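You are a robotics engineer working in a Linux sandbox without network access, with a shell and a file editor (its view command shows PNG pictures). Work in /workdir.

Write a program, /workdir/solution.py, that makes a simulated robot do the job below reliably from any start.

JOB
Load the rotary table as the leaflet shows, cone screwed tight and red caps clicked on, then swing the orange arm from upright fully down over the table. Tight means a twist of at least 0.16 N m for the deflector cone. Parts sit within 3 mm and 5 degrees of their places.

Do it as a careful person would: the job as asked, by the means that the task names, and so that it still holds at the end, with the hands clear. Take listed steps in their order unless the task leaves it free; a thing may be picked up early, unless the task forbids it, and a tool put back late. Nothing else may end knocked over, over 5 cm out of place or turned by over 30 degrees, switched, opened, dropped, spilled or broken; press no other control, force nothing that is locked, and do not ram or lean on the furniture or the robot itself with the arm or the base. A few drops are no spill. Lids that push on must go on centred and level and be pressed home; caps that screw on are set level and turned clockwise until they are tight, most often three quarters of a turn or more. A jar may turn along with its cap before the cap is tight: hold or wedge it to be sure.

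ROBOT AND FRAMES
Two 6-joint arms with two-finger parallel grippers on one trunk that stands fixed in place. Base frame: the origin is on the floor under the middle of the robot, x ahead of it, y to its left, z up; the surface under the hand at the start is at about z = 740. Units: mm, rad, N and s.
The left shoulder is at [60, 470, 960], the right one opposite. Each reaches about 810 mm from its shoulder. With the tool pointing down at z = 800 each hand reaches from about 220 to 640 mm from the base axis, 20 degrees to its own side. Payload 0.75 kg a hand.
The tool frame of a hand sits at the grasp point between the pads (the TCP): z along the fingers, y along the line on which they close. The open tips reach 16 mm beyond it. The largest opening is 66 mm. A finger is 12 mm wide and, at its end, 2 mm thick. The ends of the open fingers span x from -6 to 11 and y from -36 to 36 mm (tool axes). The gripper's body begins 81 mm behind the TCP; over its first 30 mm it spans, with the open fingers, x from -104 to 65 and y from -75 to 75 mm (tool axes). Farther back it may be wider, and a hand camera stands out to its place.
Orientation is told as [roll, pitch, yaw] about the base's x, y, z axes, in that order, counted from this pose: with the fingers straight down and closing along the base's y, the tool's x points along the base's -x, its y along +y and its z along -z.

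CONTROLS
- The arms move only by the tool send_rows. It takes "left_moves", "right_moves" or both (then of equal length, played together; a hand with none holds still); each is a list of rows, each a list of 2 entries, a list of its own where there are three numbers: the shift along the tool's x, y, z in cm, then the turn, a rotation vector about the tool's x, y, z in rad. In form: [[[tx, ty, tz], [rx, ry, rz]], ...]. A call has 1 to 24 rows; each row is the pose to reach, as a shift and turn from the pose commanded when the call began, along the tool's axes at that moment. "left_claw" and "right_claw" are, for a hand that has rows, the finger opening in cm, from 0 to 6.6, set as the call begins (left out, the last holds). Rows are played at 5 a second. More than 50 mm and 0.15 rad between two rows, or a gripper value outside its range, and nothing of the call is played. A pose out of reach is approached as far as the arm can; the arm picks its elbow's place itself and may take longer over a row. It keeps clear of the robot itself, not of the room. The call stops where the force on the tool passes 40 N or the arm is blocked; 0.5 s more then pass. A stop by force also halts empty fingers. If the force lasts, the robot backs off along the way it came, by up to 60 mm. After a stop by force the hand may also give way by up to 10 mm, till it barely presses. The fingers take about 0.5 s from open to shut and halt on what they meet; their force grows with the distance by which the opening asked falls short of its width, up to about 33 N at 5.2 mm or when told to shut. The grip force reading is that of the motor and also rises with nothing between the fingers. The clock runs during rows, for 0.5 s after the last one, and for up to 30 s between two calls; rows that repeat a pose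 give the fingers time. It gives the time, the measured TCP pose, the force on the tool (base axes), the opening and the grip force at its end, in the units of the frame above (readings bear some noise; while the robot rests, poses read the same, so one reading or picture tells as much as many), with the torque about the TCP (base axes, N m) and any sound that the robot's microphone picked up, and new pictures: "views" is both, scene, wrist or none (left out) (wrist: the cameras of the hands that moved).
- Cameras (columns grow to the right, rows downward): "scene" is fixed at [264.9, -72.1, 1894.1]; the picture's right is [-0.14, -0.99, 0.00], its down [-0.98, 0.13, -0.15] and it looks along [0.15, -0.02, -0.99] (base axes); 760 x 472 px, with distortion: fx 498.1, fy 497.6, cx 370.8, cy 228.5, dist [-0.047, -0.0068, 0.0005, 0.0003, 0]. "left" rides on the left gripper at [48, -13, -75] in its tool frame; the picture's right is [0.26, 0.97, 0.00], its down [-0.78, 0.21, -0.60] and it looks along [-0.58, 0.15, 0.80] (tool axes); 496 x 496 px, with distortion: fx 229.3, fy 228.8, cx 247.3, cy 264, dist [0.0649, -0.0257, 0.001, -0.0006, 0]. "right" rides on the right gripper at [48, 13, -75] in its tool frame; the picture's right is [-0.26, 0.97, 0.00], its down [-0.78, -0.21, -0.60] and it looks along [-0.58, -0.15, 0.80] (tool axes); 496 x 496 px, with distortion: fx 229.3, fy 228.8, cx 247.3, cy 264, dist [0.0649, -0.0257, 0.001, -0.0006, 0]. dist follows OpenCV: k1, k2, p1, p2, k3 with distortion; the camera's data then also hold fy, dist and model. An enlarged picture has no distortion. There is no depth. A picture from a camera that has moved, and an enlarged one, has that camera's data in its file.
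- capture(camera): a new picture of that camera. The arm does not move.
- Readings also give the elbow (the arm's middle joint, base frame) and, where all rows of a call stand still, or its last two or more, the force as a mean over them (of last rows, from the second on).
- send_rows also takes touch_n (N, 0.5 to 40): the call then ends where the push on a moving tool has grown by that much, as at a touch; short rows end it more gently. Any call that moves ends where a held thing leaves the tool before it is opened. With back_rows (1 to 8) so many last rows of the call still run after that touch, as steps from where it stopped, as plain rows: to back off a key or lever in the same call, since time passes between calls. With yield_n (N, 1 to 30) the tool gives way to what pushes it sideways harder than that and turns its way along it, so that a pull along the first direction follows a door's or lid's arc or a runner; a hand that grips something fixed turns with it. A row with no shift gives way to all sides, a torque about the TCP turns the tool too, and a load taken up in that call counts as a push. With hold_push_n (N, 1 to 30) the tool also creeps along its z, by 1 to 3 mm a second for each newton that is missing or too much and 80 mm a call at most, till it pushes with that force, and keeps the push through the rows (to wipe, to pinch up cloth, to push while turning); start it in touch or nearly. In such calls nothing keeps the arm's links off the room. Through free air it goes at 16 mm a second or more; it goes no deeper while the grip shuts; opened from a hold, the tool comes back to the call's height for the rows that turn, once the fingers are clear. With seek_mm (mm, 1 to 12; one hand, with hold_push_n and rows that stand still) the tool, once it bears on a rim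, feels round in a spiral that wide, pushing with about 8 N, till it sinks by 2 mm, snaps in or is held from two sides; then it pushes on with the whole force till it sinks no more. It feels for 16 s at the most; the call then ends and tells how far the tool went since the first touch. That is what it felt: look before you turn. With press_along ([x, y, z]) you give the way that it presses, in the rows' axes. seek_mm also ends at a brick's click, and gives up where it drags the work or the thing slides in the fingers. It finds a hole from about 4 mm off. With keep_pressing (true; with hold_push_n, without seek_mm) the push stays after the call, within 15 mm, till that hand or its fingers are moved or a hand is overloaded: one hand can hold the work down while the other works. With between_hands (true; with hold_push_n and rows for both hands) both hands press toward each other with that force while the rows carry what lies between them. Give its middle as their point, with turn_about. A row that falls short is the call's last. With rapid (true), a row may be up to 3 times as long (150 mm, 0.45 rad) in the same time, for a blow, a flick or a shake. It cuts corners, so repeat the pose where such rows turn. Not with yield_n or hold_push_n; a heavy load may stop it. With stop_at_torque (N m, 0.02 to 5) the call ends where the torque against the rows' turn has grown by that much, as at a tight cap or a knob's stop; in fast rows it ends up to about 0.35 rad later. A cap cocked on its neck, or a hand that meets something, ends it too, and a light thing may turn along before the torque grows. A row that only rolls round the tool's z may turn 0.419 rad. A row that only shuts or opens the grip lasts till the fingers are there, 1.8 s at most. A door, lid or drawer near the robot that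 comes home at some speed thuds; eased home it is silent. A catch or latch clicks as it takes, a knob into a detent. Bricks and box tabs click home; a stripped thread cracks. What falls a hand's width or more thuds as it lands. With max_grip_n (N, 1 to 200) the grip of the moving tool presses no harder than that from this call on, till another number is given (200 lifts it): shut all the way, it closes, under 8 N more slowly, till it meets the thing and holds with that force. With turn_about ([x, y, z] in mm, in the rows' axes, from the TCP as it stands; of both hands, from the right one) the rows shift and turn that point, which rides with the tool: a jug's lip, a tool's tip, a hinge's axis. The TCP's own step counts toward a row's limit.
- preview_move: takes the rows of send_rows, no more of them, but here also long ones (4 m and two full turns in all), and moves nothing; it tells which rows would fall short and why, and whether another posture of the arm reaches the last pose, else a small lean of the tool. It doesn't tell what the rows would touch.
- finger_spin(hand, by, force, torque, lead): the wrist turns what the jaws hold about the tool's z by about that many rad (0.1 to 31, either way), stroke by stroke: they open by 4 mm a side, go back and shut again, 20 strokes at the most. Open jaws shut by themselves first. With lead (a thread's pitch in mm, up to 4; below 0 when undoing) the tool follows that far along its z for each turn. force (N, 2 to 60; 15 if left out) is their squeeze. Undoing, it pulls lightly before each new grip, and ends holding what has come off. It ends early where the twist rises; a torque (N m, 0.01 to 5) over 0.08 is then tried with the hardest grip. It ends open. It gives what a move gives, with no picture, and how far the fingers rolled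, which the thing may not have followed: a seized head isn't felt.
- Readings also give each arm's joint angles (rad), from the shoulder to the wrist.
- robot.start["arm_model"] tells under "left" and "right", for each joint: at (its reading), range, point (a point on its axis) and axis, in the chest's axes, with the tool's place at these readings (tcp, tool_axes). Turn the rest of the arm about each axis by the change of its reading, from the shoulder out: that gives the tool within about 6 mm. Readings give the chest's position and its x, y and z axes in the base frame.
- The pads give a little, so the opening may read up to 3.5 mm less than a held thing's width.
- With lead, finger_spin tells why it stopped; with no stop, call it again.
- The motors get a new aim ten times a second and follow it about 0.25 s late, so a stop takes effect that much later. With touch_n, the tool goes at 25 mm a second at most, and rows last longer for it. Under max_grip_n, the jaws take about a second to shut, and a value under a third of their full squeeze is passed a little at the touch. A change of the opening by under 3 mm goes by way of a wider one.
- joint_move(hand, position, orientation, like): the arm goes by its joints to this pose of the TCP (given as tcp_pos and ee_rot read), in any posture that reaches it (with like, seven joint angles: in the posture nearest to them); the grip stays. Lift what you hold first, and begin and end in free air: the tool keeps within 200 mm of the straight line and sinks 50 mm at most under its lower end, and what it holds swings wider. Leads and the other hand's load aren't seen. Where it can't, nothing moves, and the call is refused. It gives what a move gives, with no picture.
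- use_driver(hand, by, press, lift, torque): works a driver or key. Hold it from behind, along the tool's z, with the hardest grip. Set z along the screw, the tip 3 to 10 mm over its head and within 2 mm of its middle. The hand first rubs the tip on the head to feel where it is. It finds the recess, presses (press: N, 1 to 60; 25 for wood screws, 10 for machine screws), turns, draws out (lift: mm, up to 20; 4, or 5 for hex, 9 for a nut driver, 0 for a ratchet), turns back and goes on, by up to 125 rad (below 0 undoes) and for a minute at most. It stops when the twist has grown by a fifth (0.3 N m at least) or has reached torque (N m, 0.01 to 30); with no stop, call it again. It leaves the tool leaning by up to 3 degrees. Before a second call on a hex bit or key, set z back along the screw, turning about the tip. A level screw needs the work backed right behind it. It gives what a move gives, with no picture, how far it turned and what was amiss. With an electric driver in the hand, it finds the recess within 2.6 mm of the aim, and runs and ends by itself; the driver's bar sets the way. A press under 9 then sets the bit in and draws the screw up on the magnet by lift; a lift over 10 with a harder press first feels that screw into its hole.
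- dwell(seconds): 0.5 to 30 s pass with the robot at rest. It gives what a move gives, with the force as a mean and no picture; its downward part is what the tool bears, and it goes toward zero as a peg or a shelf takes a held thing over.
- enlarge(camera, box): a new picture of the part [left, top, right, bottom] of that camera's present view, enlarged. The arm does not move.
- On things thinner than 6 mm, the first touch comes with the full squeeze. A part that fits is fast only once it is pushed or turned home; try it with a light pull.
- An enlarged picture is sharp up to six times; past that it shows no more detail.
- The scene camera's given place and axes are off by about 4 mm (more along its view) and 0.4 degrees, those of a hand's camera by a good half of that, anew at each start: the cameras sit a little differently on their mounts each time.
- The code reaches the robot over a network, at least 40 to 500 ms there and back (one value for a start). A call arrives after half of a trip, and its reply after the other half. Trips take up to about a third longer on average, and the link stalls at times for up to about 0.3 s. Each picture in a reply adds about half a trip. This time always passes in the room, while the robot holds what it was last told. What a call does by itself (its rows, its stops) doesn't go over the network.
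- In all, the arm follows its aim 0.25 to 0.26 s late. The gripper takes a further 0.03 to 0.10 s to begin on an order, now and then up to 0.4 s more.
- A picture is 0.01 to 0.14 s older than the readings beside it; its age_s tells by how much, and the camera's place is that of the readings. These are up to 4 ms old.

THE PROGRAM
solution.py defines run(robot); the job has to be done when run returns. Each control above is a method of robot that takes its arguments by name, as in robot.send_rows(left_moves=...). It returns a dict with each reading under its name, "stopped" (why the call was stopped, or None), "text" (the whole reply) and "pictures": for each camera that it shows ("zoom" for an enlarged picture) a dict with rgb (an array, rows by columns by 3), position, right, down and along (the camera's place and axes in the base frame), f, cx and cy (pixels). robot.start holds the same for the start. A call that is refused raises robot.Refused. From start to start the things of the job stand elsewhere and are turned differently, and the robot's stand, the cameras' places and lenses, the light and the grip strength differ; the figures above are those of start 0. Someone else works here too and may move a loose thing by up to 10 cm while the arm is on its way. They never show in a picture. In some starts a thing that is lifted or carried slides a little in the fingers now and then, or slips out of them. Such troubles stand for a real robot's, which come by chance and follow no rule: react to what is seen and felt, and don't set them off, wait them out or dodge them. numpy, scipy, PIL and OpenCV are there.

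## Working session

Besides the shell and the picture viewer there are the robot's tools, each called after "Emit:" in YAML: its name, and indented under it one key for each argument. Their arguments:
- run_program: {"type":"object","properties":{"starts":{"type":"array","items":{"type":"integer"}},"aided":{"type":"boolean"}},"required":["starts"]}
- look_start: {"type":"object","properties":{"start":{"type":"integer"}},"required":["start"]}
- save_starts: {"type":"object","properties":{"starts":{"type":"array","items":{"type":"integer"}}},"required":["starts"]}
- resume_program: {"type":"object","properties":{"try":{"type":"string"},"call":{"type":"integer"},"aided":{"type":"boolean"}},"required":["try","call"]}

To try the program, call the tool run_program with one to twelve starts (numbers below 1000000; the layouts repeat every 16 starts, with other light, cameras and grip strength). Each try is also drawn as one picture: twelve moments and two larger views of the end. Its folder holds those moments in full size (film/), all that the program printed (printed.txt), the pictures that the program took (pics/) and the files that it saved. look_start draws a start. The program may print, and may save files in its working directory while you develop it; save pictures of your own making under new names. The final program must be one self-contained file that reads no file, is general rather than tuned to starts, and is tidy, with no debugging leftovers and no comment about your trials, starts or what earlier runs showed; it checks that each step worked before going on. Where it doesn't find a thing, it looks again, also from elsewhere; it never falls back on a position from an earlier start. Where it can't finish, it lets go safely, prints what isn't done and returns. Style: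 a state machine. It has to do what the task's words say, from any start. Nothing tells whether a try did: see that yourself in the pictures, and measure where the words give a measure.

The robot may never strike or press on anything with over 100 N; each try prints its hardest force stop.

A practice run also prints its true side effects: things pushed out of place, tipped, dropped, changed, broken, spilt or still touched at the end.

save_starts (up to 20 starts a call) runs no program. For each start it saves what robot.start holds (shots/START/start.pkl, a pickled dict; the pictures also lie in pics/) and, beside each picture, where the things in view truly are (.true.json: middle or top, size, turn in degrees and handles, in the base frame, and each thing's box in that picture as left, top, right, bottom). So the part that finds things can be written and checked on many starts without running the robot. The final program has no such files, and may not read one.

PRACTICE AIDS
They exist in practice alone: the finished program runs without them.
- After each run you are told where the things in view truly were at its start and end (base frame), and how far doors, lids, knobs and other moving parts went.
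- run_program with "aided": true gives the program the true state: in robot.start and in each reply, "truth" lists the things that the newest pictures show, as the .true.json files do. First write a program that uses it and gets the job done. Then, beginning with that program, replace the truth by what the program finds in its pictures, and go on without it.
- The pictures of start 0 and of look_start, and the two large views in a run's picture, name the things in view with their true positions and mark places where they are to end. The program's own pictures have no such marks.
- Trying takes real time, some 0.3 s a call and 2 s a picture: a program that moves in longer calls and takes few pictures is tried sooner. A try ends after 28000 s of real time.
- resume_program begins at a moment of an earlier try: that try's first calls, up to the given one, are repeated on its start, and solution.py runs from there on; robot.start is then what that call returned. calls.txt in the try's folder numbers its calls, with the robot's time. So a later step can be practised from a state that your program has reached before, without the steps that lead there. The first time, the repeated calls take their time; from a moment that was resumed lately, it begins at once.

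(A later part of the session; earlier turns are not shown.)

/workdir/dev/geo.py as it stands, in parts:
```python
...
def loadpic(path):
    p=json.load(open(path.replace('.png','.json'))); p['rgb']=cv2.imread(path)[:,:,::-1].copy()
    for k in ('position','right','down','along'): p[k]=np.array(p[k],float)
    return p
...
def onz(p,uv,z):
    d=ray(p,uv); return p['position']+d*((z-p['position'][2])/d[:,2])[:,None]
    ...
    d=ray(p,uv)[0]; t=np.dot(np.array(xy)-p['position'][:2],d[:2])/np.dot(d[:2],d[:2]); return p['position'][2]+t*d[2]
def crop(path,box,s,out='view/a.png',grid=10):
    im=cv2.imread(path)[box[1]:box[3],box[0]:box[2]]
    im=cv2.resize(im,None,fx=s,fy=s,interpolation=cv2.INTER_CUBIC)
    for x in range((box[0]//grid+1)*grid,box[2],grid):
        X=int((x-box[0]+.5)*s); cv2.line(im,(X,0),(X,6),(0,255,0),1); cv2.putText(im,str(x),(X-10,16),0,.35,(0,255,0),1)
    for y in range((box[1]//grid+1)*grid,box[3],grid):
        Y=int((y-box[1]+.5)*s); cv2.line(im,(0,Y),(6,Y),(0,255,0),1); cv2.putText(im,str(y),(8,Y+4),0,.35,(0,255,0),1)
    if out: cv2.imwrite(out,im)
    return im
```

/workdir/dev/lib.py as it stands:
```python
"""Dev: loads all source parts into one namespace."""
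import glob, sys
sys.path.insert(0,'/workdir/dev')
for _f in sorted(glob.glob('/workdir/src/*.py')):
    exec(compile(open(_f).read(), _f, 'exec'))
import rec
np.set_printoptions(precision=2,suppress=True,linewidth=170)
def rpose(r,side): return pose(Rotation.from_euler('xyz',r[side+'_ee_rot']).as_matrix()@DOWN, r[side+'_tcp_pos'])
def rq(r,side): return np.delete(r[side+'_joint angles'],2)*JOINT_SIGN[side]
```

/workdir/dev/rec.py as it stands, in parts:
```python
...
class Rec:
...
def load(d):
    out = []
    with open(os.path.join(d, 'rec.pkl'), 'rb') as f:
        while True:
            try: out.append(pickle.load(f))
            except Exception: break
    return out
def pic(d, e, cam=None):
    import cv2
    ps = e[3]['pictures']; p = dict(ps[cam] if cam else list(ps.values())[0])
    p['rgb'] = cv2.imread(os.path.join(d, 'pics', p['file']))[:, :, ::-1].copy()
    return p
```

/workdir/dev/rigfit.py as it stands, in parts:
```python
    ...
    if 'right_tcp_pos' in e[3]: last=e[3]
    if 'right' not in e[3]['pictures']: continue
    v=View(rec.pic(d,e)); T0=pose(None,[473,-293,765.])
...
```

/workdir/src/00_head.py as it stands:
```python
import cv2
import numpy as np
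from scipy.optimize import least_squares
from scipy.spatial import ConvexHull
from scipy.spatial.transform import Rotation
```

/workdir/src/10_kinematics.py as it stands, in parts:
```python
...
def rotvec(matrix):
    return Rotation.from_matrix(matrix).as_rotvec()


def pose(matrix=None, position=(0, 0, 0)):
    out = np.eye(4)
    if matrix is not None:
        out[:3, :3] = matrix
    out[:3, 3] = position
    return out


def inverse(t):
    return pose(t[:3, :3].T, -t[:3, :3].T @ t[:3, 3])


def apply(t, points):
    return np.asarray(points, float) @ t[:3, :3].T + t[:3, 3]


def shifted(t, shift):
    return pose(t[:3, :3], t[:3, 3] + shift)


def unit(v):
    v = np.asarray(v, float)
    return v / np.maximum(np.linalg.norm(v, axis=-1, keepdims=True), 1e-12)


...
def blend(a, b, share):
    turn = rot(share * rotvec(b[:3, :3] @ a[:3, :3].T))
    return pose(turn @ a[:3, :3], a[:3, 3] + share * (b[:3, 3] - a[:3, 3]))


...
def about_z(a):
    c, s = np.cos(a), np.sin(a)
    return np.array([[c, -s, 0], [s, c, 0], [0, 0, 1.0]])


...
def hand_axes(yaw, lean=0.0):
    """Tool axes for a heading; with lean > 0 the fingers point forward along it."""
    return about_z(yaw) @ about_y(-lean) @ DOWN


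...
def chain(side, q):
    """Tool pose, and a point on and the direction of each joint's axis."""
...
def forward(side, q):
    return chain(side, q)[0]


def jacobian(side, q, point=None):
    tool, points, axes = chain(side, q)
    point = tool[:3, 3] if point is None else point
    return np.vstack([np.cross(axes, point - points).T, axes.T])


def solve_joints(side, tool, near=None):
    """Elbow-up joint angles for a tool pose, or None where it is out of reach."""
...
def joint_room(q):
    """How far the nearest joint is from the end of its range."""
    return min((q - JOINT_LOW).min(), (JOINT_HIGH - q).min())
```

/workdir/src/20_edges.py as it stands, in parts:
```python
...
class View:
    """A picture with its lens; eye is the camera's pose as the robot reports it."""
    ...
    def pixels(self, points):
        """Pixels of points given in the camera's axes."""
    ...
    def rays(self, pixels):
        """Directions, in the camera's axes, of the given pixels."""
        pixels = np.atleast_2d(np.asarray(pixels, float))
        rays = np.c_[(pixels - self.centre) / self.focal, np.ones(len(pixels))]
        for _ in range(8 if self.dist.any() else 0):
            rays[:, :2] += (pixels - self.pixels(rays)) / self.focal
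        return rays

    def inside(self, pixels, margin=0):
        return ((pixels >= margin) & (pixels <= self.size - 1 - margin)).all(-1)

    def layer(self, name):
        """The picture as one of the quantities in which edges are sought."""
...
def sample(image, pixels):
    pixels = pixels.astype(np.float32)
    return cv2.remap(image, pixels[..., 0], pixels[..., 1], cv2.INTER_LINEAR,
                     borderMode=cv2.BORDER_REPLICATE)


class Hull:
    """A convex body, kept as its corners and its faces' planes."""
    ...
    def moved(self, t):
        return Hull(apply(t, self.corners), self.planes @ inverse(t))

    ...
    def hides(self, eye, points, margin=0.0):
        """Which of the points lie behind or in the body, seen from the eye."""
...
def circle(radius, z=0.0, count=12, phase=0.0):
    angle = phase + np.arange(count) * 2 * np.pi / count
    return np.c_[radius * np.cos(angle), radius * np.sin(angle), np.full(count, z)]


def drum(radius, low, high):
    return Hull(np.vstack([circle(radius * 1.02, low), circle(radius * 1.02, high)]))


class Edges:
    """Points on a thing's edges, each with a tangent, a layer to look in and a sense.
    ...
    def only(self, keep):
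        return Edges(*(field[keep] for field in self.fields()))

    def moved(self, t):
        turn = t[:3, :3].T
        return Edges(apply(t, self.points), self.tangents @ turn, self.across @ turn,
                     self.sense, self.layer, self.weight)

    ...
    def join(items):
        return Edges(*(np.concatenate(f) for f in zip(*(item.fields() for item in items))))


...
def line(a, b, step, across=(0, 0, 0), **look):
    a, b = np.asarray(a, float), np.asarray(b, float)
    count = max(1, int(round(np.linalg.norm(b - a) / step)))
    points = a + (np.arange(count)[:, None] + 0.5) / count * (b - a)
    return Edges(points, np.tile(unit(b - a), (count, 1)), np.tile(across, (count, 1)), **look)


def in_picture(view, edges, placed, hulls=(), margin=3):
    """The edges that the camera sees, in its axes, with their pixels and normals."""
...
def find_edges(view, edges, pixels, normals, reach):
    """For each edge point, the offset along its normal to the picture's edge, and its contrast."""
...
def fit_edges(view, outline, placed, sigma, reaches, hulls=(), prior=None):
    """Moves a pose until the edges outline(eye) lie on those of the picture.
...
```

```bash
cd /workdir; cat > /tmp/g.py <<'EOF'
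import sys,glob,pickle; sys.path.insert(0,'/workdir/dev')
from lib import *
S=circle(78,0,6,np.pi/6)
def rings(rb,ry):
    return Edges.join([rim(r,0,3,sense=s,layer=('blue','yellow')[k%2]).moved(pose(None,S[k])) for k in range(6) for r,s in zip((rb,ry)[k%2],(1,-1))])
V=[]
for d in ('runs/007_start0','runs/007_start7'):
    T0,out=pickle.load(open(d+'/cal.pkl','rb')); L=rec.load(d)
    for o in out:
        if o['share']>.55:
            P=o['placed'].copy(); P[:3,3]*=78/80; V.append([View(rec.pic(d,L[o['n']])),P,d,o['n']])
def fitp(name,make,x0,reaches=(4,3,2,2)):
    x=np.array(x0,float)
    for reach in reaches:
        A=[];b=[];w=[]
        for v,P,_,_ in V:
            eye=inverse(P)[:3,3]; E=make(x,eye); c=apply(P,E.points); keep=v.inside(v.pixels(c),4)&(c[:,2]>10)
            if keep.sum()<5: continue
            e,px,n=in_picture(v,E.only(keep),P,margin=0); off,con=find_edges(v,e,px,n,reach)
            A.append(np.stack([((v.pixels(apply(P,make(x+1e-3*np.eye(len(x))[i],eye).points[keep]))-px)*n).sum(1)*1e3 for i in range(len(x))],1)); b.append(off); w.append(con**2/(con**2+4))
        A=np.vstack(A);b=np.concatenate(b);w=np.concatenate(w); s=np.zeros(len(x))
        for it in range(5):
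            ww=w/(1+((b-A@s)/.7)**2)**2; s=np.linalg.solve(A.T@(A*ww[:,None])+1e-3*np.eye(len(x)),A.T@(ww*b))
        x=x+s
    print(name,x,'share %.2f'%ww.mean()); return x
def frim(r,z,n=40,**k):
    p=circle(r,z,n); o=unit(p*[1,1,0]); return Edges(p,np.cross(UP,o),o,**k)
def mk(x,eye): return Edges.join([frim(r,0,sense=s,layer=('blue','yellow')[k%2]).moved(pose(None,S[k])) for k in range(6) for r,s in zip((x[:2],x[2:])[k%2],(1,-1))])
x=[26.3,29.2,16.6,19.5]
for it in range(2):
    x=fitp('rings',mk,x); RE=rings(x[:2],x[2:])
    for v in V: v[1]=fit_edges(v[0],lambda e:RE,v[1],[5,5,5,.1,.1,.1],(3,2,2)).placed
fitp('socket top',lambda x,e:Edges.join([frim(*x).moved(pose(None,s)) for s in S]),[12,18])
fitp('socket bore',lambda x,e:Edges.join([frim(*x).moved(pose(None,s)) for s in S]),[5,16.5],(2,2))
fitp('socket chamfer',lambda x,e:Edges.join([frim(*x).moved(pose(None,s)) for s in S]),[6.6,18],(1.5,1,1))
fitp('disc',lambda x,e:frim(*x,n=200),[110,0])
pickle.dump([(v[1],v[2],v[3]) for v in V],open('/tmp/V.pkl','wb'))
import geo
# start 4 zooms in rig frame
P=[geo.loadpic(f'runs/003_start4/pics/00{i}_zoom.png') for i in (1,2,3,4,5)]
v=View(P[0]); T=pose(None,[456,-324,789.]); import rigfit
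T=pose(None,v.eye[:3,3]+(np.array([472,-294.4,766.2])-v.eye[:3,3])*78/80)
f=fit_edges(v,lambda e:RE,inverse(v.eye)@T,[20,20,20,.007,.007,.1],(6,4,3,2,2)); print((v.eye@f.placed)[:3,3],f.share)
E=inverse(f.placed)
def onp(i,uv,ax,val):
    d=View(P[i]).rays(uv)@E[:3,:3].T; return (E[:3,3]+d*((val-E[ax,3])/d[:,ax])[:,None]).round(1).tolist()
print('hub',onp(0,[[348,236],[348,217.5],[348,211.5],[348,202]],1,0), 'scale',np.linalg.norm(E[:3,3])/v.focal[0])
for z in (-38,-40,-42): print('plate',onp(0,[[52,237],[659,347]],2,z))
print('plate thick',onp(0,[[659,347],[659,366]],1,-122))
print('post foot',onp(2,[[425,388],[345,422]],2,-40))
for y in (-20,-23): print('post near face',onp(2,[[342,159],[412,135],[322,399],[392,374],[386,96],[421,45],[340,68]],1,y))
print('post front',onp(2,[[281,110],[342,159]],0,126))
print('arm mid',onp(1,[[382,35],[378,110],[297,158],[330,152],[425,128],[428,190],[397,300]],1,0))
print('arm side',onp(1,[[368,130],[407,120],[346,425],[383,420]],1,-11))
print('rack',onp(3,[[226,289],[423,239],[557,398],[347,450]],2,-42), onp(3,[[296,271],[394,246],[337,321],[435,296],[378,375],[479,348]],2,-24))
EOF
python3 /tmp/g.py
```

```text
rings [26.12 29.21 16.45 20.14] share 0.57
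rings [26.08 29.16 16.46 20.12] share 0.61
socket top [11.95 17.28] share 0.60
socket bore [ 5.01 16.65] share 0.58
socket chamfer [ 6.31 17.89] share 0.56
disc [110.08  -1.13] share 0.38
[ 455.55 -320.78  788.58] 0.8256843469699857
hub [[0.2, 0.0, -0.7], [-0.1, -0.0, 11.5], [-0.1, 0.0, 15.4], [-0.3, 0.0, 21.5]] scale 0.5300058957680647
plate [[-115.0, 124.0, -38.0], [117.5, -121.8, -38.0]]
plate [[-113.8, 126.6, -40.0], [119.1, -119.8, -40.0]]
plate [[-112.7, 129.1, -42.0], [120.8, -117.9, -42.0]]
plate thick [[117.3, -122.0, -37.8], [118.7, -122.0, -51.0]]
post foot [[173.7, -31.8, -40.0], [126.8, -35.0, -40.0]]
post near face [[125.0, -20.0, 91.4], [162.1, -20.0, 92.2], [124.5, -20.0, -35.9], [163.3, -20.0, -35.8], [145.9, -20.0, 116.6], [162.4, -20.0, 137.0], [120.2, -20.0, 137.9]]
post near face [[122.7, -23.0, 93.7], [159.6, -23.0, 94.5], [122.1, -23.0, -33.1], [160.9, -23.0, -33.1], [143.6, -23.0, 118.9], [160.0, -23.0, 139.2], [117.9, -23.0, 140.1]]
post front [[126.0, 27.5, 90.8], [126.0, -18.7, 90.4]]
arm mid [[140.7, -0.0, 315.6], [141.8, 0.0, 277.6], [96.4, 0.0, 263.5], [115.4, 0.0, 262.1], [171.0, -0.0, 261.7], [176.3, -0.0, 227.6], [163.1, 0.0, 170.5]]
arm side [[128.4, -11.0, 274.9], [150.9, -11.0, 274.8], [129.0, -11.0, 113.9], [152.1, -11.0, 110.0]]
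rack [[-108.8, 333.5, -42.0], [-1.9, 327.7, -42.0], [-11.3, 166.1, -42.0], [-116.5, 176.7, -42.0]] [[-82.4, 304.8, -24.0], [-30.0, 302.1, -24.0], [-84.3, 253.5, -24.0], [-33.2, 250.2, -24.0], [-87.6, 201.4, -24.0], [-35.7, 198.4, -24.0]]
```

```bash
cd /workdir
cat > /tmp/o.py <<'EOF'
import sys,glob,pickle; sys.path.insert(0,'/workdir/dev')
from lib import *
import rigfit
ims=[]
for i in range(16):
    s=pickle.load(open(f'shots/{i}/start.pkl','rb')); v=View(s['pictures']['scene'])
    X,Y=np.meshgrid(np.arange(900,120,-3.2),np.arange(420,-900,-3.4),indexing='ij')
    im=sample(v.rgb,v.pixels(apply(inverse(v.eye),np.stack([X,Y,0*X+742],-1))))[:,:,::-1].astype(np.uint8).copy()
    for x in range(200,900,100): cv2.line(im,(0,int((900-x)/3.2)),(8,int((900-x)/3.2)),(0,0,255)); cv2.putText(im,str(x),(8,int((900-x)/3.2)+3),0,.3,(0,0,255))
    for y in range(-800,401,200): cv2.putText(im,str(y),(int((420-y)/3.4)-10,240),0,.3,(0,255,255))
    cv2.putText(im,str(i),(350,20),0,.7,(255,0,0),2); ims.append(im)
cv2.imwrite('view/a.png',np.vstack([np.hstack(ims[4*k:4*k+4]) for k in range(4)]))
import geo
for i,uv in ((0,[[62,388],[621,309]]),(4,[[28,133],[335,356],[335,379]])):
    p=geo.loadpic(f'shots/{i}/pics/000_scene.png')
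    for z in (800,833): print(i,z,geo.onz(p,uv,z).tolist())
EOF
python3 /tmp/o.py
```

```text
0 800 [[174.76593474816553, 617.4532171363815, 799.9999999999998], [178.7380798674419, -615.1482606684358, 800.0]]
0 833 [[177.48453830662504, 596.6550669074254, 833.0], [181.33687647138527, -598.7689602369776, 833.0]]
4 800 [[-199.70951547093603, 716.0942027749752, 800.0], [188.36250733982848, -576.3954830547726, 799.9999999999999], [163.29387564932648, -624.4386362820317, 800.0000000000001]]
4 833 [[-197.82882487730393, 635.3217421947238, 833.0], [174.61804328148986, -605.127729344661, 832.9999999999999], [150.55876352581777, -651.236494996884, 833.0]]
```

View /workdir/view/a.png

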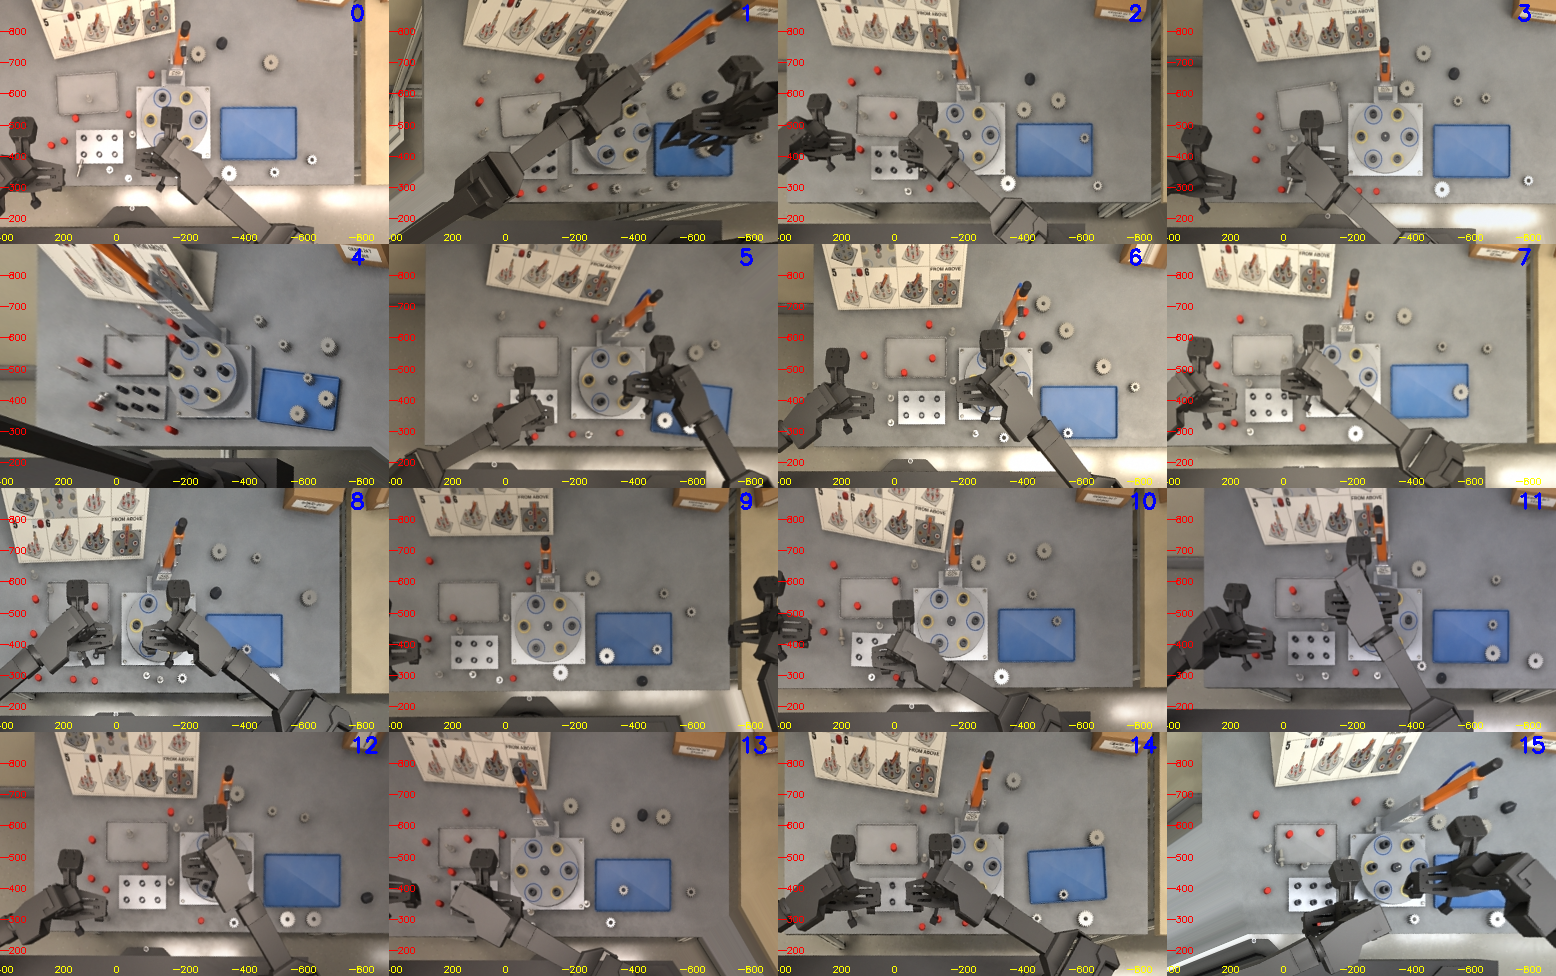

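```bash
cd /workdir
cat > src/30_things.py <<'EOF'
# ---------------------------------------------------------------- the rotary table
# Its frame sits on top of the disc, in the middle, with x towards the post of the orange arm.

BENCH_Z = 740.0
DISC_Z = 790.0
SOCKETS = circle(78.0, 0.0, 6, np.pi / 6)
RING_COLOUR = ["blue", "yellow"] * 3
RING_RADII = {"blue": (26.1, 29.15), "yellow": (16.5, 20.1)}
SOCKET_TOP = 18.0
HUB_TOP = 12.0
STUD_TOP = 22.0
HINGE = np.array([140.0, 0.0, 120.0])
RINGS = Edges.join([rim(radius, 0.0, 3.0, sense=sense, layer=colour).moved(pose(None, place))
                    for place, colour in zip(SOCKETS, RING_COLOUR)
                    for radius, sense in zip(RING_RADII[colour], (1, -1))])
SOCKET_HULLS = [drum(12.0, 0.0, SOCKET_TOP).moved(pose(None, place)) for place in SOCKETS]
HUB_HULL = drum(14.0, 0.0, HUB_TOP)
POST_HULL = box((121, 162), (-25, 25), (-40, 140))


def seek_rings(view, eye, centre, span, turns, scales):
    """Rough pose of the rotary table, from its painted rings, within span of the given centre."""
    ticks = np.arange(-span - 116, span + 116.1, 2.0)
    x, y = np.meshgrid(ticks + centre[0], ticks + centre[1])
    stencils = np.zeros((len(turns), 2, 117, 117), np.float32)
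    for stencil, turn in zip(stencils, turns):
        for k, place in enumerate(SOCKETS @ about_z(turn).T):
            middle = np.round((place[:2] / 2 + 58) * 16).astype(int)
            cv2.circle(stencil[k % 2], middle.tolist(), int(4 * sum(RING_RADII[RING_COLOUR[k]])), 1, 2, shift=4)
    best, found = -np.inf, None
    for scale in scales:
        z = eye[2, 3] + (centre[2] - eye[2, 3]) * scale
        points = apply(inverse(eye), np.stack([x, y, np.full_like(x, z)], -1))
        pixels = view.pixels(points)
        seen = view.inside(pixels) & (points[..., 2] > 10)
        paints = [np.clip(sample(view.layer(colour), pixels) - 8, 0, 12) * seen for colour in RING_COLOUR[:2]]
        lines = [cv2.GaussianBlur(p, (0, 0), 1) - cv2.GaussianBlur(p, (0, 0), 4) for p in paints]
        for stencil, turn in zip(stencils, turns):
            score = sum(cv2.matchTemplate(lines[k].astype(np.float32), stencil[k], cv2.TM_CCORR) for k in (0, 1))
            _, top, _, spot = cv2.minMaxLoc(score)
            if top > best:
                best = top
                found = pose(about_z(turn), [centre[0] - span + 2 * spot[0], centre[1] - span + 2 * spot[1], z])
    return found
EOF
cat > src/40_room.py <<'EOF'
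# ---------------------------------------------------------------- the hand's body and the room

def finger_hull(*sections):
    return Hull([(x, y, z) for z, xs, ys in sections for x in xs for y in ys])


# One finger, with y counted outward from where its pad is.
FINGER = [finger_hull((16, (-3.5, 8.5), (0, 2.5)), (-40, (-24, 26), (3, 28))),
          finger_hull((-40, (-27, 29), (3, 29)), (-78, (-27, 29), (4, 32)))]
BODY = [box((-32, 24), (-76, 76), (-106, -76)),
        box((-35, 35), (-36, 36), (-235, -100)),
        Hull([(x, y, z) for y in (-23, 23) for x, z in
              ((-104, -92), (-64, -78), (-20, -106), (-20, -140), (-62, -140), (-98, -122))])]
FOREARM_RADIUS = 42.0
PLATFORM = box((-250, 180), (-602, 602), (780, 835))


def nominal_mount(side):
    """The pose of a hand's camera in its tool frame."""
    s = 1 if side == "left" else -1
    axes = np.array([[0.2557 * s, 0.9668, 0], [-0.776, 0.205 * s, -0.5965], [-0.5765, 0.1526 * s, 0.8027]])
    return pose(rot(rotvec(axes.T)), [47.7, -12.7 * s, -74.6])


CAMERA_BODY = {side: box((-12, 12), (-12, 12), (-24, 1)).moved(nominal_mount(side)) for side in SHOULDER}


def finger_hulls(opening):
    """Both fingers' hulls in the tool frame."""
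    sides = [pose(np.diag([1.0, s, 1.0]), [0, s * opening / 2, 0]) for s in (1, -1)]
    return [hull.moved(t) for t in sides for hull in FINGER]


def box_cloud(x, y, z, step=7.0):
    """Points on the sides and top of a box."""
    ticks = [np.linspace(a, b, int(np.ceil((b - a) / step)) + 1) for a, b in (x, y, z)]
    grid = np.stack(np.meshgrid(*ticks), -1).reshape(-1, 3)
    return grid[np.isin(grid[:, 0], x) | np.isin(grid[:, 1], y) | (grid[:, 2] == z[1])]


def drum_cloud(radius, low, high, step=5.0):
    count = max(8, int(2 * np.pi * radius / step))
    wall = [circle(radius, z, count) for z in np.linspace(low, high, int(np.ceil((high - low) / 8)) + 1)]
    lid = [circle(r, high, max(1, int(2 * np.pi * r / 12))) for r in np.arange(0, radius - 4, 12.0)]
    return np.vstack(wall + lid)


def table_cloud():
    clouds = [box_cloud((-120, 120), (-120, 120), (-38, -38), 6.0), drum_cloud(110, -14, 0, 6.0),
              box_cloud((118, 178), (-36, 36), (-38, -38)), box_cloud((121, 162), (-23, 23), (-38, 140)),
              box_cloud((132, 148), (-30, 30), (112, 128)), drum_cloud(14, 6, HUB_TOP), drum_cloud(4, 16, STUD_TOP)]
    plate = clouds[0]
    clouds[0] = plate[np.hypot(plate[:, 0], plate[:, 1]) > 108]
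    return np.vstack(clouds + [drum_cloud(12, 8, SOCKET_TOP) + place for place in SOCKETS])


def lever_cloud():
    """The orange arm, upright, with its handle, nozzle and hose."""
    return np.vstack([box_cloud((128, 152), (-12, 12), (120, 277)), drum_cloud(11, 277, 317) + [140, 0, 0],
                      box_cloud((96, 128), (-8, 8), (252, 268)), box_cloud((152, 182), (-4, 4), (160, 268), 10.0)])


class Room:
    """What the hands must keep clear of: the bench, the robot's platform and named point clouds."""

    def __init__(self):
        self.clouds = {}

    def without(self, *names):
        return Obstacles([cloud for name, cloud in self.clouds.items() if name not in names])


class Obstacles:
    def __init__(self, clouds):
        self.points = np.vstack([np.zeros((0, 3))] + clouds)
        self.tree = cKDTree(self.points)

    def near(self, centre, radius):
        return self.points[self.tree.query_ball_point(centre, radius)]

    def clearance(self, side, tool, opening, load=None):
        """The hand's distance from the nearest obstacle, up to 40 mm. The fingertips may go
        down to the bench; load is the hull of a carried thing, in the tool frame."""
        body = BODY + [CAMERA_BODY[side]]
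        corners = apply(tool, np.vstack([hull.corners for hull in body]))
        tips = FINGER[0].corners + [0, opening / 2, 0]
        tips = apply(tool, np.vstack([tips, tips * [1, -1, 1]]))
        room = min(40.0, corners[:, 2].min() - BENCH_Z, PLATFORM.distance(corners).min())
        lowest = tips[:, 2].min() - BENCH_Z
        room = min(room, lowest + max(lowest, 0) * 3)
        points = apply(inverse(tool), self.near(apply(tool, [0, 0, -95]), 185))
        if len(points):
            folded = points.copy()
            folded[:, 1] = np.abs(folded[:, 1]) - opening / 2
            room = min([room] + [hull.distance(folded).min() for hull in FINGER]
                       + [hull.distance(points).min() for hull in body + ([load] if load else [])])
        return room

    def arm_clearance(self, side, q):
        _, joints, _ = chain(side, q)
        spine = np.linspace(joints[2], joints[3], 12)
        return min(self.tree.query(spine, distance_upper_bound=120)[0].min(), 120) - FOREARM_RADIUS
EOF
cat > src/50_arm.py <<'EOF'
# ---------------------------------------------------------------- the arms

JOINT_STIFFNESS = np.array([43.0, 265.0, 227.0, 10.0, 37.0, 10.4])  # N m per rad
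SAG_PER_TORQUE = np.array([0.0, 2.45, 1.9, 10.0, 3.0, 0.0]) * 1e-3
DEAD_BAND = np.array([2.5, 4.0, 7.0, 3.0, 4.0, 4.3]) * 1e-3
DEAD_BAND_PER_TORQUE = np.array([0.0, 1.25, 0.0, 0.0, 0.0, 0.0]) * 1e-3
FULL_OPENING = 66.0

# Calibration: joint offsets, shift of the shoulder, shift and turn of the camera on its mount.
CALIBRATION_SIGMA = np.r_[[0.02] * 3, [0.06] * 3, 10.0, 10.0, 2.0, [2.0] * 3, [0.004] * 3]


class Trouble(Exception):
    """A step did not go as it should."""


class Link:
    """The robot, with its newest readings kept."""

    def __init__(self, robot):
        self.robot = robot
        self.readings = dict(robot.start)

    def call(self, control, **arguments):
        try:
            reply = getattr(self.robot, control)(**arguments)
        except self.robot.Refused as refusal:
            raise Trouble(f"{control} was refused: {refusal}") from None
        if "time" in reply:
            self.readings = reply
        return reply

    def picture(self, camera, window=None):
        if window is None:
            return View(self.call("capture", camera=camera)["pictures"][camera])
        return View(self.call("enlarge", camera=camera, box=[int(v) for v in window])["pictures"]["zoom"])


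def gravity_torque(side, q):
    tool, points, axes = chain(side, q)
    bodies = [(1, 0.8, points[1] + 0.68 * (points[2] - points[1])),
              (2, 0.75, points[2] + 0.52 * (points[3] - points[2])),
              (4, 0.1, points[4] + 45 * tool[:3, 2]), (5, 0.85, apply(tool, [-12, 0, -95]))]
    torque = np.zeros(6)
    for last, mass, centre in bodies:
        arm = centre - points
        torque += 9.81e-3 * mass * (arm[:, 0] * axes[:, 1] - arm[:, 1] * axes[:, 0]) * (np.arange(6) <= last)
    return torque


class Arm:
    """One arm. Poses are true poses in the world; q are motor angles."""

    def __init__(self, link, side):
        self.link, self.side = link, side
        self.lens = View(link.readings["pictures"][side])
        self.calibration = np.zeros(15)
        self.sightings = []
        self.command = None
        self.heading = np.zeros(6)  # the side of its dead band that each joint last moved to
        self.opening = FULL_OPENING

    # What is read

    def read(self, name):
        return self.link.readings[f"{self.side}_{name}"]

    def read_pose(self):
        return pose(Rotation.from_euler("xyz", self.read("ee_rot")).as_matrix() @ DOWN, self.read("tcp_pos"))

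    @property
    def q(self):
        coarse = np.delete(self.read("joint angles"), 2) * JOINT_SIGN[self.side]
        fine = solve_joints(self.side, self.read_pose(), coarse)
        return fine if fine is not None and np.abs(fine - coarse).max() < 0.02 else coarse

    @property
    def width(self):
        return self.read("gripper_width")

    # Calibration

    def tool(self, q=None, calibration=None):
        c = self.calibration if calibration is None else calibration
        return shifted(forward(self.side, (self.q if q is None else q) + c[:6]), c[6:9])

    def mount(self, calibration=None):
        c = self.calibration if calibration is None else calibration
        return pose(rot(c[12:]), c[9:12]) @ nominal_mount(self.side)

    def joints(self, tool, near=None):
        """Motor angles that put the tool at a pose, or None."""
        q = solve_joints(self.side, shifted(tool, -self.calibration[6:9]), near)
        if q is None or joint_room(q - self.calibration[:6]) < 0.05 or q[2] < 0.4:
            return None
        return q - self.calibration[:6]

    def learn(self, q, table, fit):
        """Takes in one sighting of the rotary table and fits the calibration anew."""
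        noise = fit.spread + np.diag([0.3, 0.3, 0.3, 0.0012, 0.0012, 0.001]) ** 2
        self.sightings.append((q, inverse(table), fit.placed, np.linalg.cholesky(np.linalg.inv(noise)).T))
        self.sightings = self.sightings[:8] + self.sightings[8:][-8:]

        def misfit(x):
            c = x * CALIBRATION_SIGMA
            mount, errors = self.mount(c), [x]
            for angles, to_table, placed, weight in self.sightings:
                error = to_table @ self.tool(angles, c) @ mount @ placed
                errors.append(weight @ np.r_[error[:3, 3], rotvec(error[:3, :3])])
            return np.concatenate(errors)

        x = least_squares(misfit, self.calibration / CALIBRATION_SIGMA, loss="soft_l1", f_scale=2.5,
                          max_nfev=12, xtol=1e-3).x
        self.calibration = x * CALIBRATION_SIGMA

    # Looking

    def look(self, points=None, zoom=4.0):
        """A picture from the hand, enlarged round the given world points; its eye is the true one."""
        window = None
        eye = self.tool() @ self.mount()
        if points is not None:
            pixels = np.clip(self.lens.pixels(apply(inverse(eye), points)), 0, self.lens.size)
            low, high = pixels.min(0), pixels.max(0)
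            half = max((high - low).max(), self.lens.size[0] / zoom) / 2
            if half < 0.4 * self.lens.size[0]:
                middle = np.clip((low + high) / 2, half, self.lens.size - half)
                window = np.r_[middle - half, middle + half]
        view = self.link.picture(self.side, window)
        read = solve_joints(self.side, view.eye @ inverse(nominal_mount(self.side)), self.q)
        view.q = self.q if read is None or np.abs(read - self.q).max() > 0.03 else (read + self.q) / 2
        view.tool = self.tool(view.q)
        view.eye = view.tool @ self.mount()
        view.fingers = [hull.moved(inverse(self.mount())) for hull in finger_hulls(self.width)]
        return view

    # Moving

    def jump(self, q):
        """Goes to a posture by the robot's own joint move, which also sets the command anew."""
        target = forward(self.side, q)
        reply = self.link.call("joint_move", hand=self.side, position=target[:3, 3].tolist(),
                               orientation=Rotation.from_matrix(target[:3, :3] @ DOWN).as_euler("xyz").tolist(),
                               like=np.insert(q * JOINT_SIGN[self.side], 2, 0.0).tolist())
        self.command = self.read_pose() if reply["stopped"] else target
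        self.heading = np.zeros(6)
        if reply["stopped"]:
            raise Trouble(reply["stopped"])

    def send(self, commands, opening=None, **options):
        """Plays commanded poses as rows. Returns why it was stopped, or None."""
        rows = []
        for target in commands:
            last = rows[-1] if rows else self.command
            distance, angle = gap(last, target)
            parts = int(max(distance / 48, angle / 0.145)) + 1
            rows += [blend(last, target, (k + 1) / parts) for k in range(parts)]
        if opening is not None:
            self.opening = float(np.clip(opening, 0, FULL_OPENING))
            options[f"{self.side}_claw"] = self.opening / 10
        for first in range(0, len(rows), 24):
            chunk = rows[first:first + 24]
            steps = [inverse(self.command) @ target for target in chunk]
            options[f"{self.side}_moves"] = [[(s[:3, 3] / 10).tolist(), rotvec(s[:3, :3]).tolist()] for s in steps]
            reply = self.link.call("send_rows", **options)
            if reply["stopped"]:
                self.command, self.heading = self.read_pose(), np.zeros(6)
                return reply["stopped"]
            self.command = pose(rot(rotvec(chunk[-1][:3, :3])), chunk[-1][:3, 3])
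        return None

    def lead(self, q, heading):
        """How far the command must lie from q for the joints to come to rest there."""
        torque = gravity_torque(self.side, q)
        return heading * (DEAD_BAND + DEAD_BAND_PER_TORQUE * np.abs(torque)) - SAG_PER_TORQUE * torque

    def follow(self, path, speed=200.0, opening=None, trim=False, push=None, rest=0, **options):
        """Goes through motor postures, making up for sag and friction.

        With trim, what the readings show beyond that is made up for too. push is a force in N and
        the world point where it acts; it is built up at the last posture.
        """
        start = self.q
        nodes = np.array([start] + list(path))
        tools = [forward(self.side, q) for q in nodes]
        lengths = [max(d, 330 * a, 150 * np.abs(dq).max(), 1e-3)
                   for (d, a), dq in zip(map(gap, tools, tools[1:]), np.diff(nodes, axis=0))]
        marks = np.r_[0, np.cumsum(lengths)]
        count = int(np.ceil(marks[-1] / (0.2 * speed)))
        shares = np.r_[0.4, [1.0] * (count - 1), 0.5, 0.2] if count > 2 else np.ones(count)
        spots = np.cumsum(shares) / shares.sum() * marks[-1]
        postures = np.stack([np.interp(spots, marks, nodes[:, j]) for j in range(6)], 1)
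        commanded = solve_joints(self.side, self.command, start)
        extra = np.zeros(6)
        if trim and commanded is not None:
            extra = np.clip(commanded - start - self.lead(start, self.heading), -0.012, 0.012)
        commands, before = [], start
        for q in postures:
            self.heading = np.clip(self.heading + (q - before) / 0.0008, -1, 1)
            extra = extra * np.exp(-np.abs(q - before) / 0.08)
            aim, before = q + self.lead(q, self.heading) + extra, q
            commands.append(aim)
        if push is not None:
            force, point = push
            local = apply(tools[-1] @ inverse(self.tool(before)), point)
            bend = jacobian(self.side, before, local)[:3].T @ force / 1000 / JOINT_STIFFNESS
            count = int(np.ceil(np.linalg.norm(force) / 5))
            commands += [aim + bend * (k + 1) / count for k in range(count)]
        commands += commands[-1:] * rest
        return self.send([forward(self.side, q) for q in commands], opening, **options)

    def line_to(self, target, start=None, near=None, step=12.0):
        """Motor postures along a straight line to a pose, or None."""
        start = self.tool() if start is None else start
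        near = self.q if near is None else near
        distance, angle = gap(start, target)
        count = int(max(distance / step, angle / 0.1)) + 1
        path = []
        for k in range(count):
            q = self.joints(blend(start, target, (k + 1) / count), near)
            if q is None or np.abs(q - near).max() > 0.9:
                return None
            path.append(q)
            near = q
        return path

    def move(self, target, speed=80.0, **options):
        path = self.line_to(target)
        if path is None:
            raise Trouble("a pose is out of reach")
        stopped = self.follow(path, speed, **options)
        if stopped:
            raise Trouble(stopped)

    def settle(self, target, point, tolerance=0.7, tries=5):
        """Creeps up on a pose until the given point of the tool is where it should be."""
        for _ in range(tries):
            error = apply(self.tool(), point) - apply(target, point)
            if np.hypot(error[0], error[1]) < tolerance and abs(error[2]) < 2.5 * tolerance:
                break
            self.move(target, 40.0, trim=True, rest=1)
        return apply(self.tool(), point) - apply(target, point)

    def set_jaws(self, opening, rows=2, **options):
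        return self.send([self.command] * rows, opening, **options)
EOF
sed -i 's/from scipy.spatial import ConvexHull/from scipy.spatial import ConvexHull, cKDTree/' src/00_head.py
cat > src/55_route.py <<'EOF'
# ---------------------------------------------------------------- routes through free air

PARK = {side: solve_joints(side, pose(hand_axes(-1.5 * s), [30, 230 * s, 1100]))
        for side, s in (("left", 1), ("right", -1))}


def route_is_clear(arm, obstacles, nodes, opening, load, margin):
    """Whether the way through these postures is free; near its ends it may be as tight as they are."""
    def room(q):
        return min(obstacles.clearance(arm.side, arm.tool(q), opening, load),
                   obstacles.arm_clearance(arm.side, q + arm.calibration[:6]))

    ends = [(arm.tool(q), room(q)) for q in (nodes[0], nodes[-1])]
    for a, b in zip(nodes, nodes[1:]):
        sweep = np.abs(b - a) @ [650, 650, 450, 200, 250, 110] + 1e-6
        share = 0.0
        while share < 1:
            q = a + share * (b - a)
            tool, here = arm.tool(q), room(q)
            needed = min([margin] + [tight - 2 + 0.15 * gap(tool, end)[0] for end, tight in ends])
            if here < needed:
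                return False
            share += max(2 * (here - needed), 16.0) / sweep
    return True


def raised(arm, q, rise, pull):
    """The posture with the hand higher by rise and nearer to the shoulder by at least pull."""
    tool = arm.tool(q)
    inward = unit((SHOULDER[arm.side] - tool[:3, 3]) * [1, 1, 0])
    for more in (0, 15, 40, 80):
        found = arm.joints(shifted(tool, rise * UP + (pull + more) * inward), q)
        if found is not None:
            return found
    return None


def plan_route(arm, obstacles, goal, opening, load=None, start=None, margin=14.0):
    """Postures that lead to the goal, as low and short as is safe, or None."""
    start = arm.q if start is None else start
    heights = [arm.tool(q)[2, 3] for q in (start, goal)]
    for level, pull in ((0, 0), (860, 0), (900, 0), (900, 80), (950, 0), (950, 80), (950, 170), (1040, 100),
                        (1040, 220), (1150, 150)):
        lifts = [max(level - z, 0) for z in heights]
        nodes = [start, raised(arm, start, lifts[0], 0), raised(arm, start, lifts[0], pull),
                 raised(arm, goal, lifts[1], pull), raised(arm, goal, lifts[1], 0), goal]
        if any(q is None for q in nodes):
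            continue
        nodes = nodes[:1] + [b for a, b in zip(nodes, nodes[1:]) if np.abs(b - a).max() > 1e-4]
        if route_is_clear(arm, obstacles, nodes, opening, load, margin):
            return [a + share * (b - a) for a, b in zip(nodes, nodes[1:]) for share in (0.25, 0.5, 0.75, 1.0)] or [goal]
    return None
EOF
cat > src/70_setup.py <<'EOF'
# ---------------------------------------------------------------- getting to know the workplace


class Bench:
    """The scene camera's view of the bench, set right by the rotary table."""

    def __init__(self, link):
        self.link = link
        self.lens = None
        self.eye = None
        self.table = None

    def look(self, points, zoom=6.0):
        """An enlarged picture round the given world points."""
        pixels = np.clip(self.lens.pixels(apply(inverse(self.eye), points)), 0, self.lens.size)
        low, high = pixels.min(0), pixels.max(0)
        half = max(((high - low) / self.lens.size).max(), 1 / zoom) * self.lens.size / 2
        middle = np.clip((low + high) / 2, half, self.lens.size - half)
        view = self.link.picture("scene", np.r_[middle - half, middle + half])
        view.eye = self.eye
        return view

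    def find_table(self):
        self.lens = self.link.picture("scene")
        self.eye = self.lens.eye
        rough = seek_rings(self.lens, self.eye, [480, -150, DISC_Z], 400, np.radians(np.arange(-24, 25, 4)), [1.0])
        view = self.look(apply(rough, circle(125)))
        fit = fit_edges(view, lambda eye: RINGS, inverse(self.eye) @ rough, [20, 20, 12, 0.007, 0.007, 0.1],
                        (14, 9, 6, 4, 3, 2, 2))
        if fit.share < 0.35:
            raise Trouble("the rotary table was not found")
        seen = self.eye @ fit.placed
        ray = seen[:3, 3] - self.eye[:3, 3]
        centre = seen[:3, 3] + ray * (DISC_Z - seen[2, 3]) / ray[2]
        self.table = pose(about_z(np.arctan2(seen[1, 0], seen[0, 0])), centre)
        self.eye = self.table @ inverse(fit.placed)


def sight_table(arm, table, hulls, rough=False, view=None):
    """Looks at the rings from the hand and improves the arm's calibration. True if that worked."""
    view = view or arm.look(apply(table, circle(150 if rough else 125)))
    placed = inverse(view.eye) @ table
    scale = max(view.focal[0] / np.linalg.norm(placed[:3, 3]), 0.8)
    if rough:
        heading = np.arctan2(table[1, 0], table[0, 0])
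        placed = inverse(view.eye) @ seek_rings(view, view.eye, table[:3, 3], 70, heading + np.radians([-8, -4, 0, 4, 8]),
                                                np.arange(0.76, 1.3, 0.06))
        placed = fit_edges(view, lambda eye: RINGS, placed, [20, 20, 20, 0.1, 0.1, 0.1],
                           scale * np.array([10, 8, 6, 4])).placed
    hulls = view.fingers + [hull.moved(placed) for hull in hulls]
    fit = fit_edges(view, lambda eye: RINGS, placed, [10, 10, 10, 0.05, 0.05, 0.05],
                    (4 * scale, 2.5 * scale, 3, 2, 2), hulls)
    good = fit.share > 0.45 and fit.count > 110
    note("sight", arm.side, view, fit, table, good)
    if good:
        arm.learn(view.q, table, fit)
    return good


def viewpoints(arm, table, obstacles, margin):
    """Postures from which the hand's camera sees the rings well."""
    found = []
    centre = table[:3, 3]
    outward = np.arctan2(*(centre - SHOULDER[arm.side])[1::-1])
    for turn, lean, roll, (distance, slant) in product(
            np.radians([0, -30, 30, -60, 60, -95, 95, -130, 130]), (0.0, 0.3, 0.6), (0.0, -0.35, 0.35),
            ((200, 0.15), (215, 0.45), (250, 0.75), (330, 0.95))):
        axes = hand_axes(outward + turn, lean) @ rot([roll, 0, 0])
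        eye = centre - distance * (about_z(outward + turn) @ [np.sin(slant), 0, -np.cos(slant)])
        tool = pose(axes, eye - axes @ arm.mount()[:3, 3])
        q = arm.joints(tool)
        if q is None or q[4] < 0.3 or joint_room(q) < 0.2:
            continue
        points = apply(inverse(tool @ arm.mount()), apply(table, SOCKETS))
        fingers = [hull.moved(inverse(arm.mount())) for hull in finger_hulls(FULL_OPENING)]
        seen = arm.lens.inside(arm.lens.pixels(points), 20)
        seen &= ~np.any([hull.hides(np.zeros(3), points, 2) for hull in fingers], axis=0)
        if seen.sum() >= 5 and obstacles.clearance(arm.side, tool, FULL_OPENING) >= margin:
            found.append(q)
    return found


def calibrate(arm, table, obstacles, count):
    """Shows the rings to the hand's camera from the postures that tell the most."""
    def slopes(q):
        placed = inverse(arm.tool(q) @ arm.mount()) @ table
        columns = []
        for step in np.diag(CALIBRATION_SIGMA) * 0.01:
            c = arm.calibration + step
            error = inverse(table) @ arm.tool(q, c) @ arm.mount(c) @ placed
            columns.append(np.r_[error[:3, 3] / 0.4, rotvec(error[:3, :3]) / 0.002] * 100)
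        return np.array(columns).T

    choices = [(q, slopes(q)) for q in viewpoints(arm, table, obstacles, 39.0)]
    known = np.eye(len(CALIBRATION_SIGMA))
    for _ in range(count + 5):
        if len(arm.sightings) >= count or not choices:
            break
        rough = len(arm.sightings) < 3
        margin = 38.0 if len(arm.sightings) < 2 else 20.0

        def worth(choice):
            q, slope = choice
            gain = np.linalg.slogdet(known + slope.T @ slope)[1]
            return gain - 0.5 * np.abs(q - arm.q).max() + (0 if arm.sightings else 0.2 * arm.tool(q)[2, 3])

        choices.sort(key=worth)
        path = None
        while choices and path is None:
            q, slope = choices.pop()
            path = plan_route(arm, obstacles, q, FULL_OPENING, margin=margin)
        if path is None or arm.follow(path, 240.0, FULL_OPENING, rest=2):
            continue
        if sight_table(arm, table, SOCKET_HULLS + [HUB_HULL], rough):
            known = known + slope.T @ slope
    if len(arm.sightings) < 4:
        raise Trouble(f"the {arm.side} hand could not take its bearings")
EOF
sed -i '1i from itertools import product\n' src/00_head.py
cat >> dev/lib.py <<'EOF'
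import pickle as _pk, time as _tm
LOG=[None,None]
def log(*a):
    if LOG[0] is None: LOG[0]=open('log.txt','a')
    print('[%s]'%(LOG[1].n if LOG[1] is not None else '-'),*a,file=LOG[0],flush=True)
def note(kind,*a):
    if kind=='sight':
        side,view,fit,table,good=a; E=inverse(table)@view.eye@fit.placed
        log('sight',side,'share %.2f n %d'%(fit.share,fit.count),good,'err',E[:3,3],np.degrees(rotvec(E[:3,:3])))
    else: log(kind,*a)
def zoom_at(arm,P,r): return arm.look(np.array(P)+np.vstack([np.eye(3),-np.eye(3)])*r,6)
EOF
cat > solution.py <<'EOF'
import sys; sys.path.insert(0,'/workdir/dev')
from lib import *
import pickle,time
def run(robot):
    robot=rec.Rec(robot); LOG[1]=robot
    link=Link(robot); arms={s:Arm(link,s) for s in ('left','right')}
    for a in arms.values(): a.jump(PARK[a.side])
    b=Bench(link); b.find_table(); log('table',b.table[:3,3],rotvec(b.table[:3,:3]))
    room=Room(); room.clouds['table']=apply(b.table,table_cloud()); room.clouds['lever']=apply(b.table,lever_cloud())
    room.clouds['all']=box_cloud((260,760),(-860,320),(800,800),30.); ob=room.without()
    a=arms['right']; calibrate(a,b.table,ob,7); log('cal',a.calibration[:6]*57.3,a.calibration[6:12],a.calibration[12:]*57.3,time.time()-robot.t0)
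    ob=room.without('all')
    def go(T,w=66):
        p=plan_route(a,ob,a.joints(T),w); log('stop',a.follow(p,200,w,rest=1),'err',a.tool()[:3,3]-T[:3,3]); log('settle',a.settle(T,np.zeros(3)))
    views={}
    v=b.look([[700,-250,740],[780,-380,740],[680,-330,740]],4); 
    dark=cv2.blur(v.rgb.max(2),(25,25)); X,Y=np.meshgrid(np.arange(700,790.),np.arange(-400,-300.)); P=np.stack([X,Y,0*X+755],-1); s=sample(dark,v.pixels(apply(inverse(v.eye),P))); cone=P.reshape(-1,3)[s.argmin()]*[1,1,0]+[0,0,748]; log('cone',cone)
    for name,P,r,poses in (('small',[346,-510,748],26,[(0,0,60),(0,.6,50)]),('large',[342,-357,748],36,[(-.5,0,70),(-.5,.6,60)]),('cone',cone,26,[(.2,.62,50),(-.2,.7,45)]),('cap',[532,-19,750],18,[(.8,.55,75)]),('arbor',[328,-18,768],38,[(1.4,0,70),(1.3,.6,70)])):
        for yaw,lean,back in poses:
            R=hand_axes(yaw,lean); T=pose(R,np.array(P)-R[:,2]*back+R[:,0]*10); 
            if a.joints(T) is None: log('unreachable',name); continue
            go(pose(R,T[:3,3]+[0,0,60]-R[:,2]*30)); go(T); views[name,len(views)]=zoom_at(a,P,r)
    go(pose(hand_axes(0),[400,-480,900]))
    for w in (66,40,12,0):
        a.set_jaws(w,4); views['fing',w]=a.look(); views['tip',w]=a.look(apply(a.tool(),[[0,w/2+8,20],[0,-w/2-8,-15],[15,0,0],[-15,0,0]]),6); views['fing',w].w=views['tip',w].w=a.width
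    pickle.dump(({k:{n:x for n,x in v.__dict__.items() if n not in('fingers','layers')} for k,v in views.items()},a.calibration,b.table),open('views.pkl','wb'))
    log('time',time.time()-robot.t0)
EOF
cat > /tmp/t.py <<'EOF'
import sys,glob,pickle,time; sys.path.insert(0,'/workdir/dev')
from lib import *
class R: 
    start=pickle.load(open('shots/0/start.pkl','rb'))
link=Link(R); table=pose(None,[505,-168,790.])
room=Room(); room.clouds['table']=apply(table,table_cloud()); room.clouds['lever']=apply(table,lever_cloud()); room.clouds['all']=box_cloud((260,760),(-860,320),(800,800),30.); ob=room.without(); print(len(ob.points))
for y in (-168,-345):
  table[1,3]=y
  for s in ('left','right'):
    a=Arm(link,s); t=time.time(); V=viewpoints(a,table,ob,39); print(s,len(V),time.time()-t); t=time.time()
    print([plan_route(a,ob,q,66,start=PARK[s],margin=38) is not None for q in V[::8]],time.time()-t)
print(PARK)
EOF
python3 /tmp/t.py
```

```text
3909
left 15 0.07923150062561035
[True, True] 0.08916902542114258
right 73 0.3524155616760254
[True, True, True, True, True, True, True, True, True, True] 0.38162970542907715
left 0 0.05518198013305664
[] 3.337860107421875e-06
right 102 0.3626885414123535
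[True, True, True, True, True, True, True, True, True, True, True, True, True] 0.5514042377471924
{'left': array([-1.7 , -0.38,  1.82,  0.  ,  1.7 , -0.2 ]), 'right': array([ 1.7 , -0.38,  1.82,  0.  ,  1.7 ,  0.2 ])}
```

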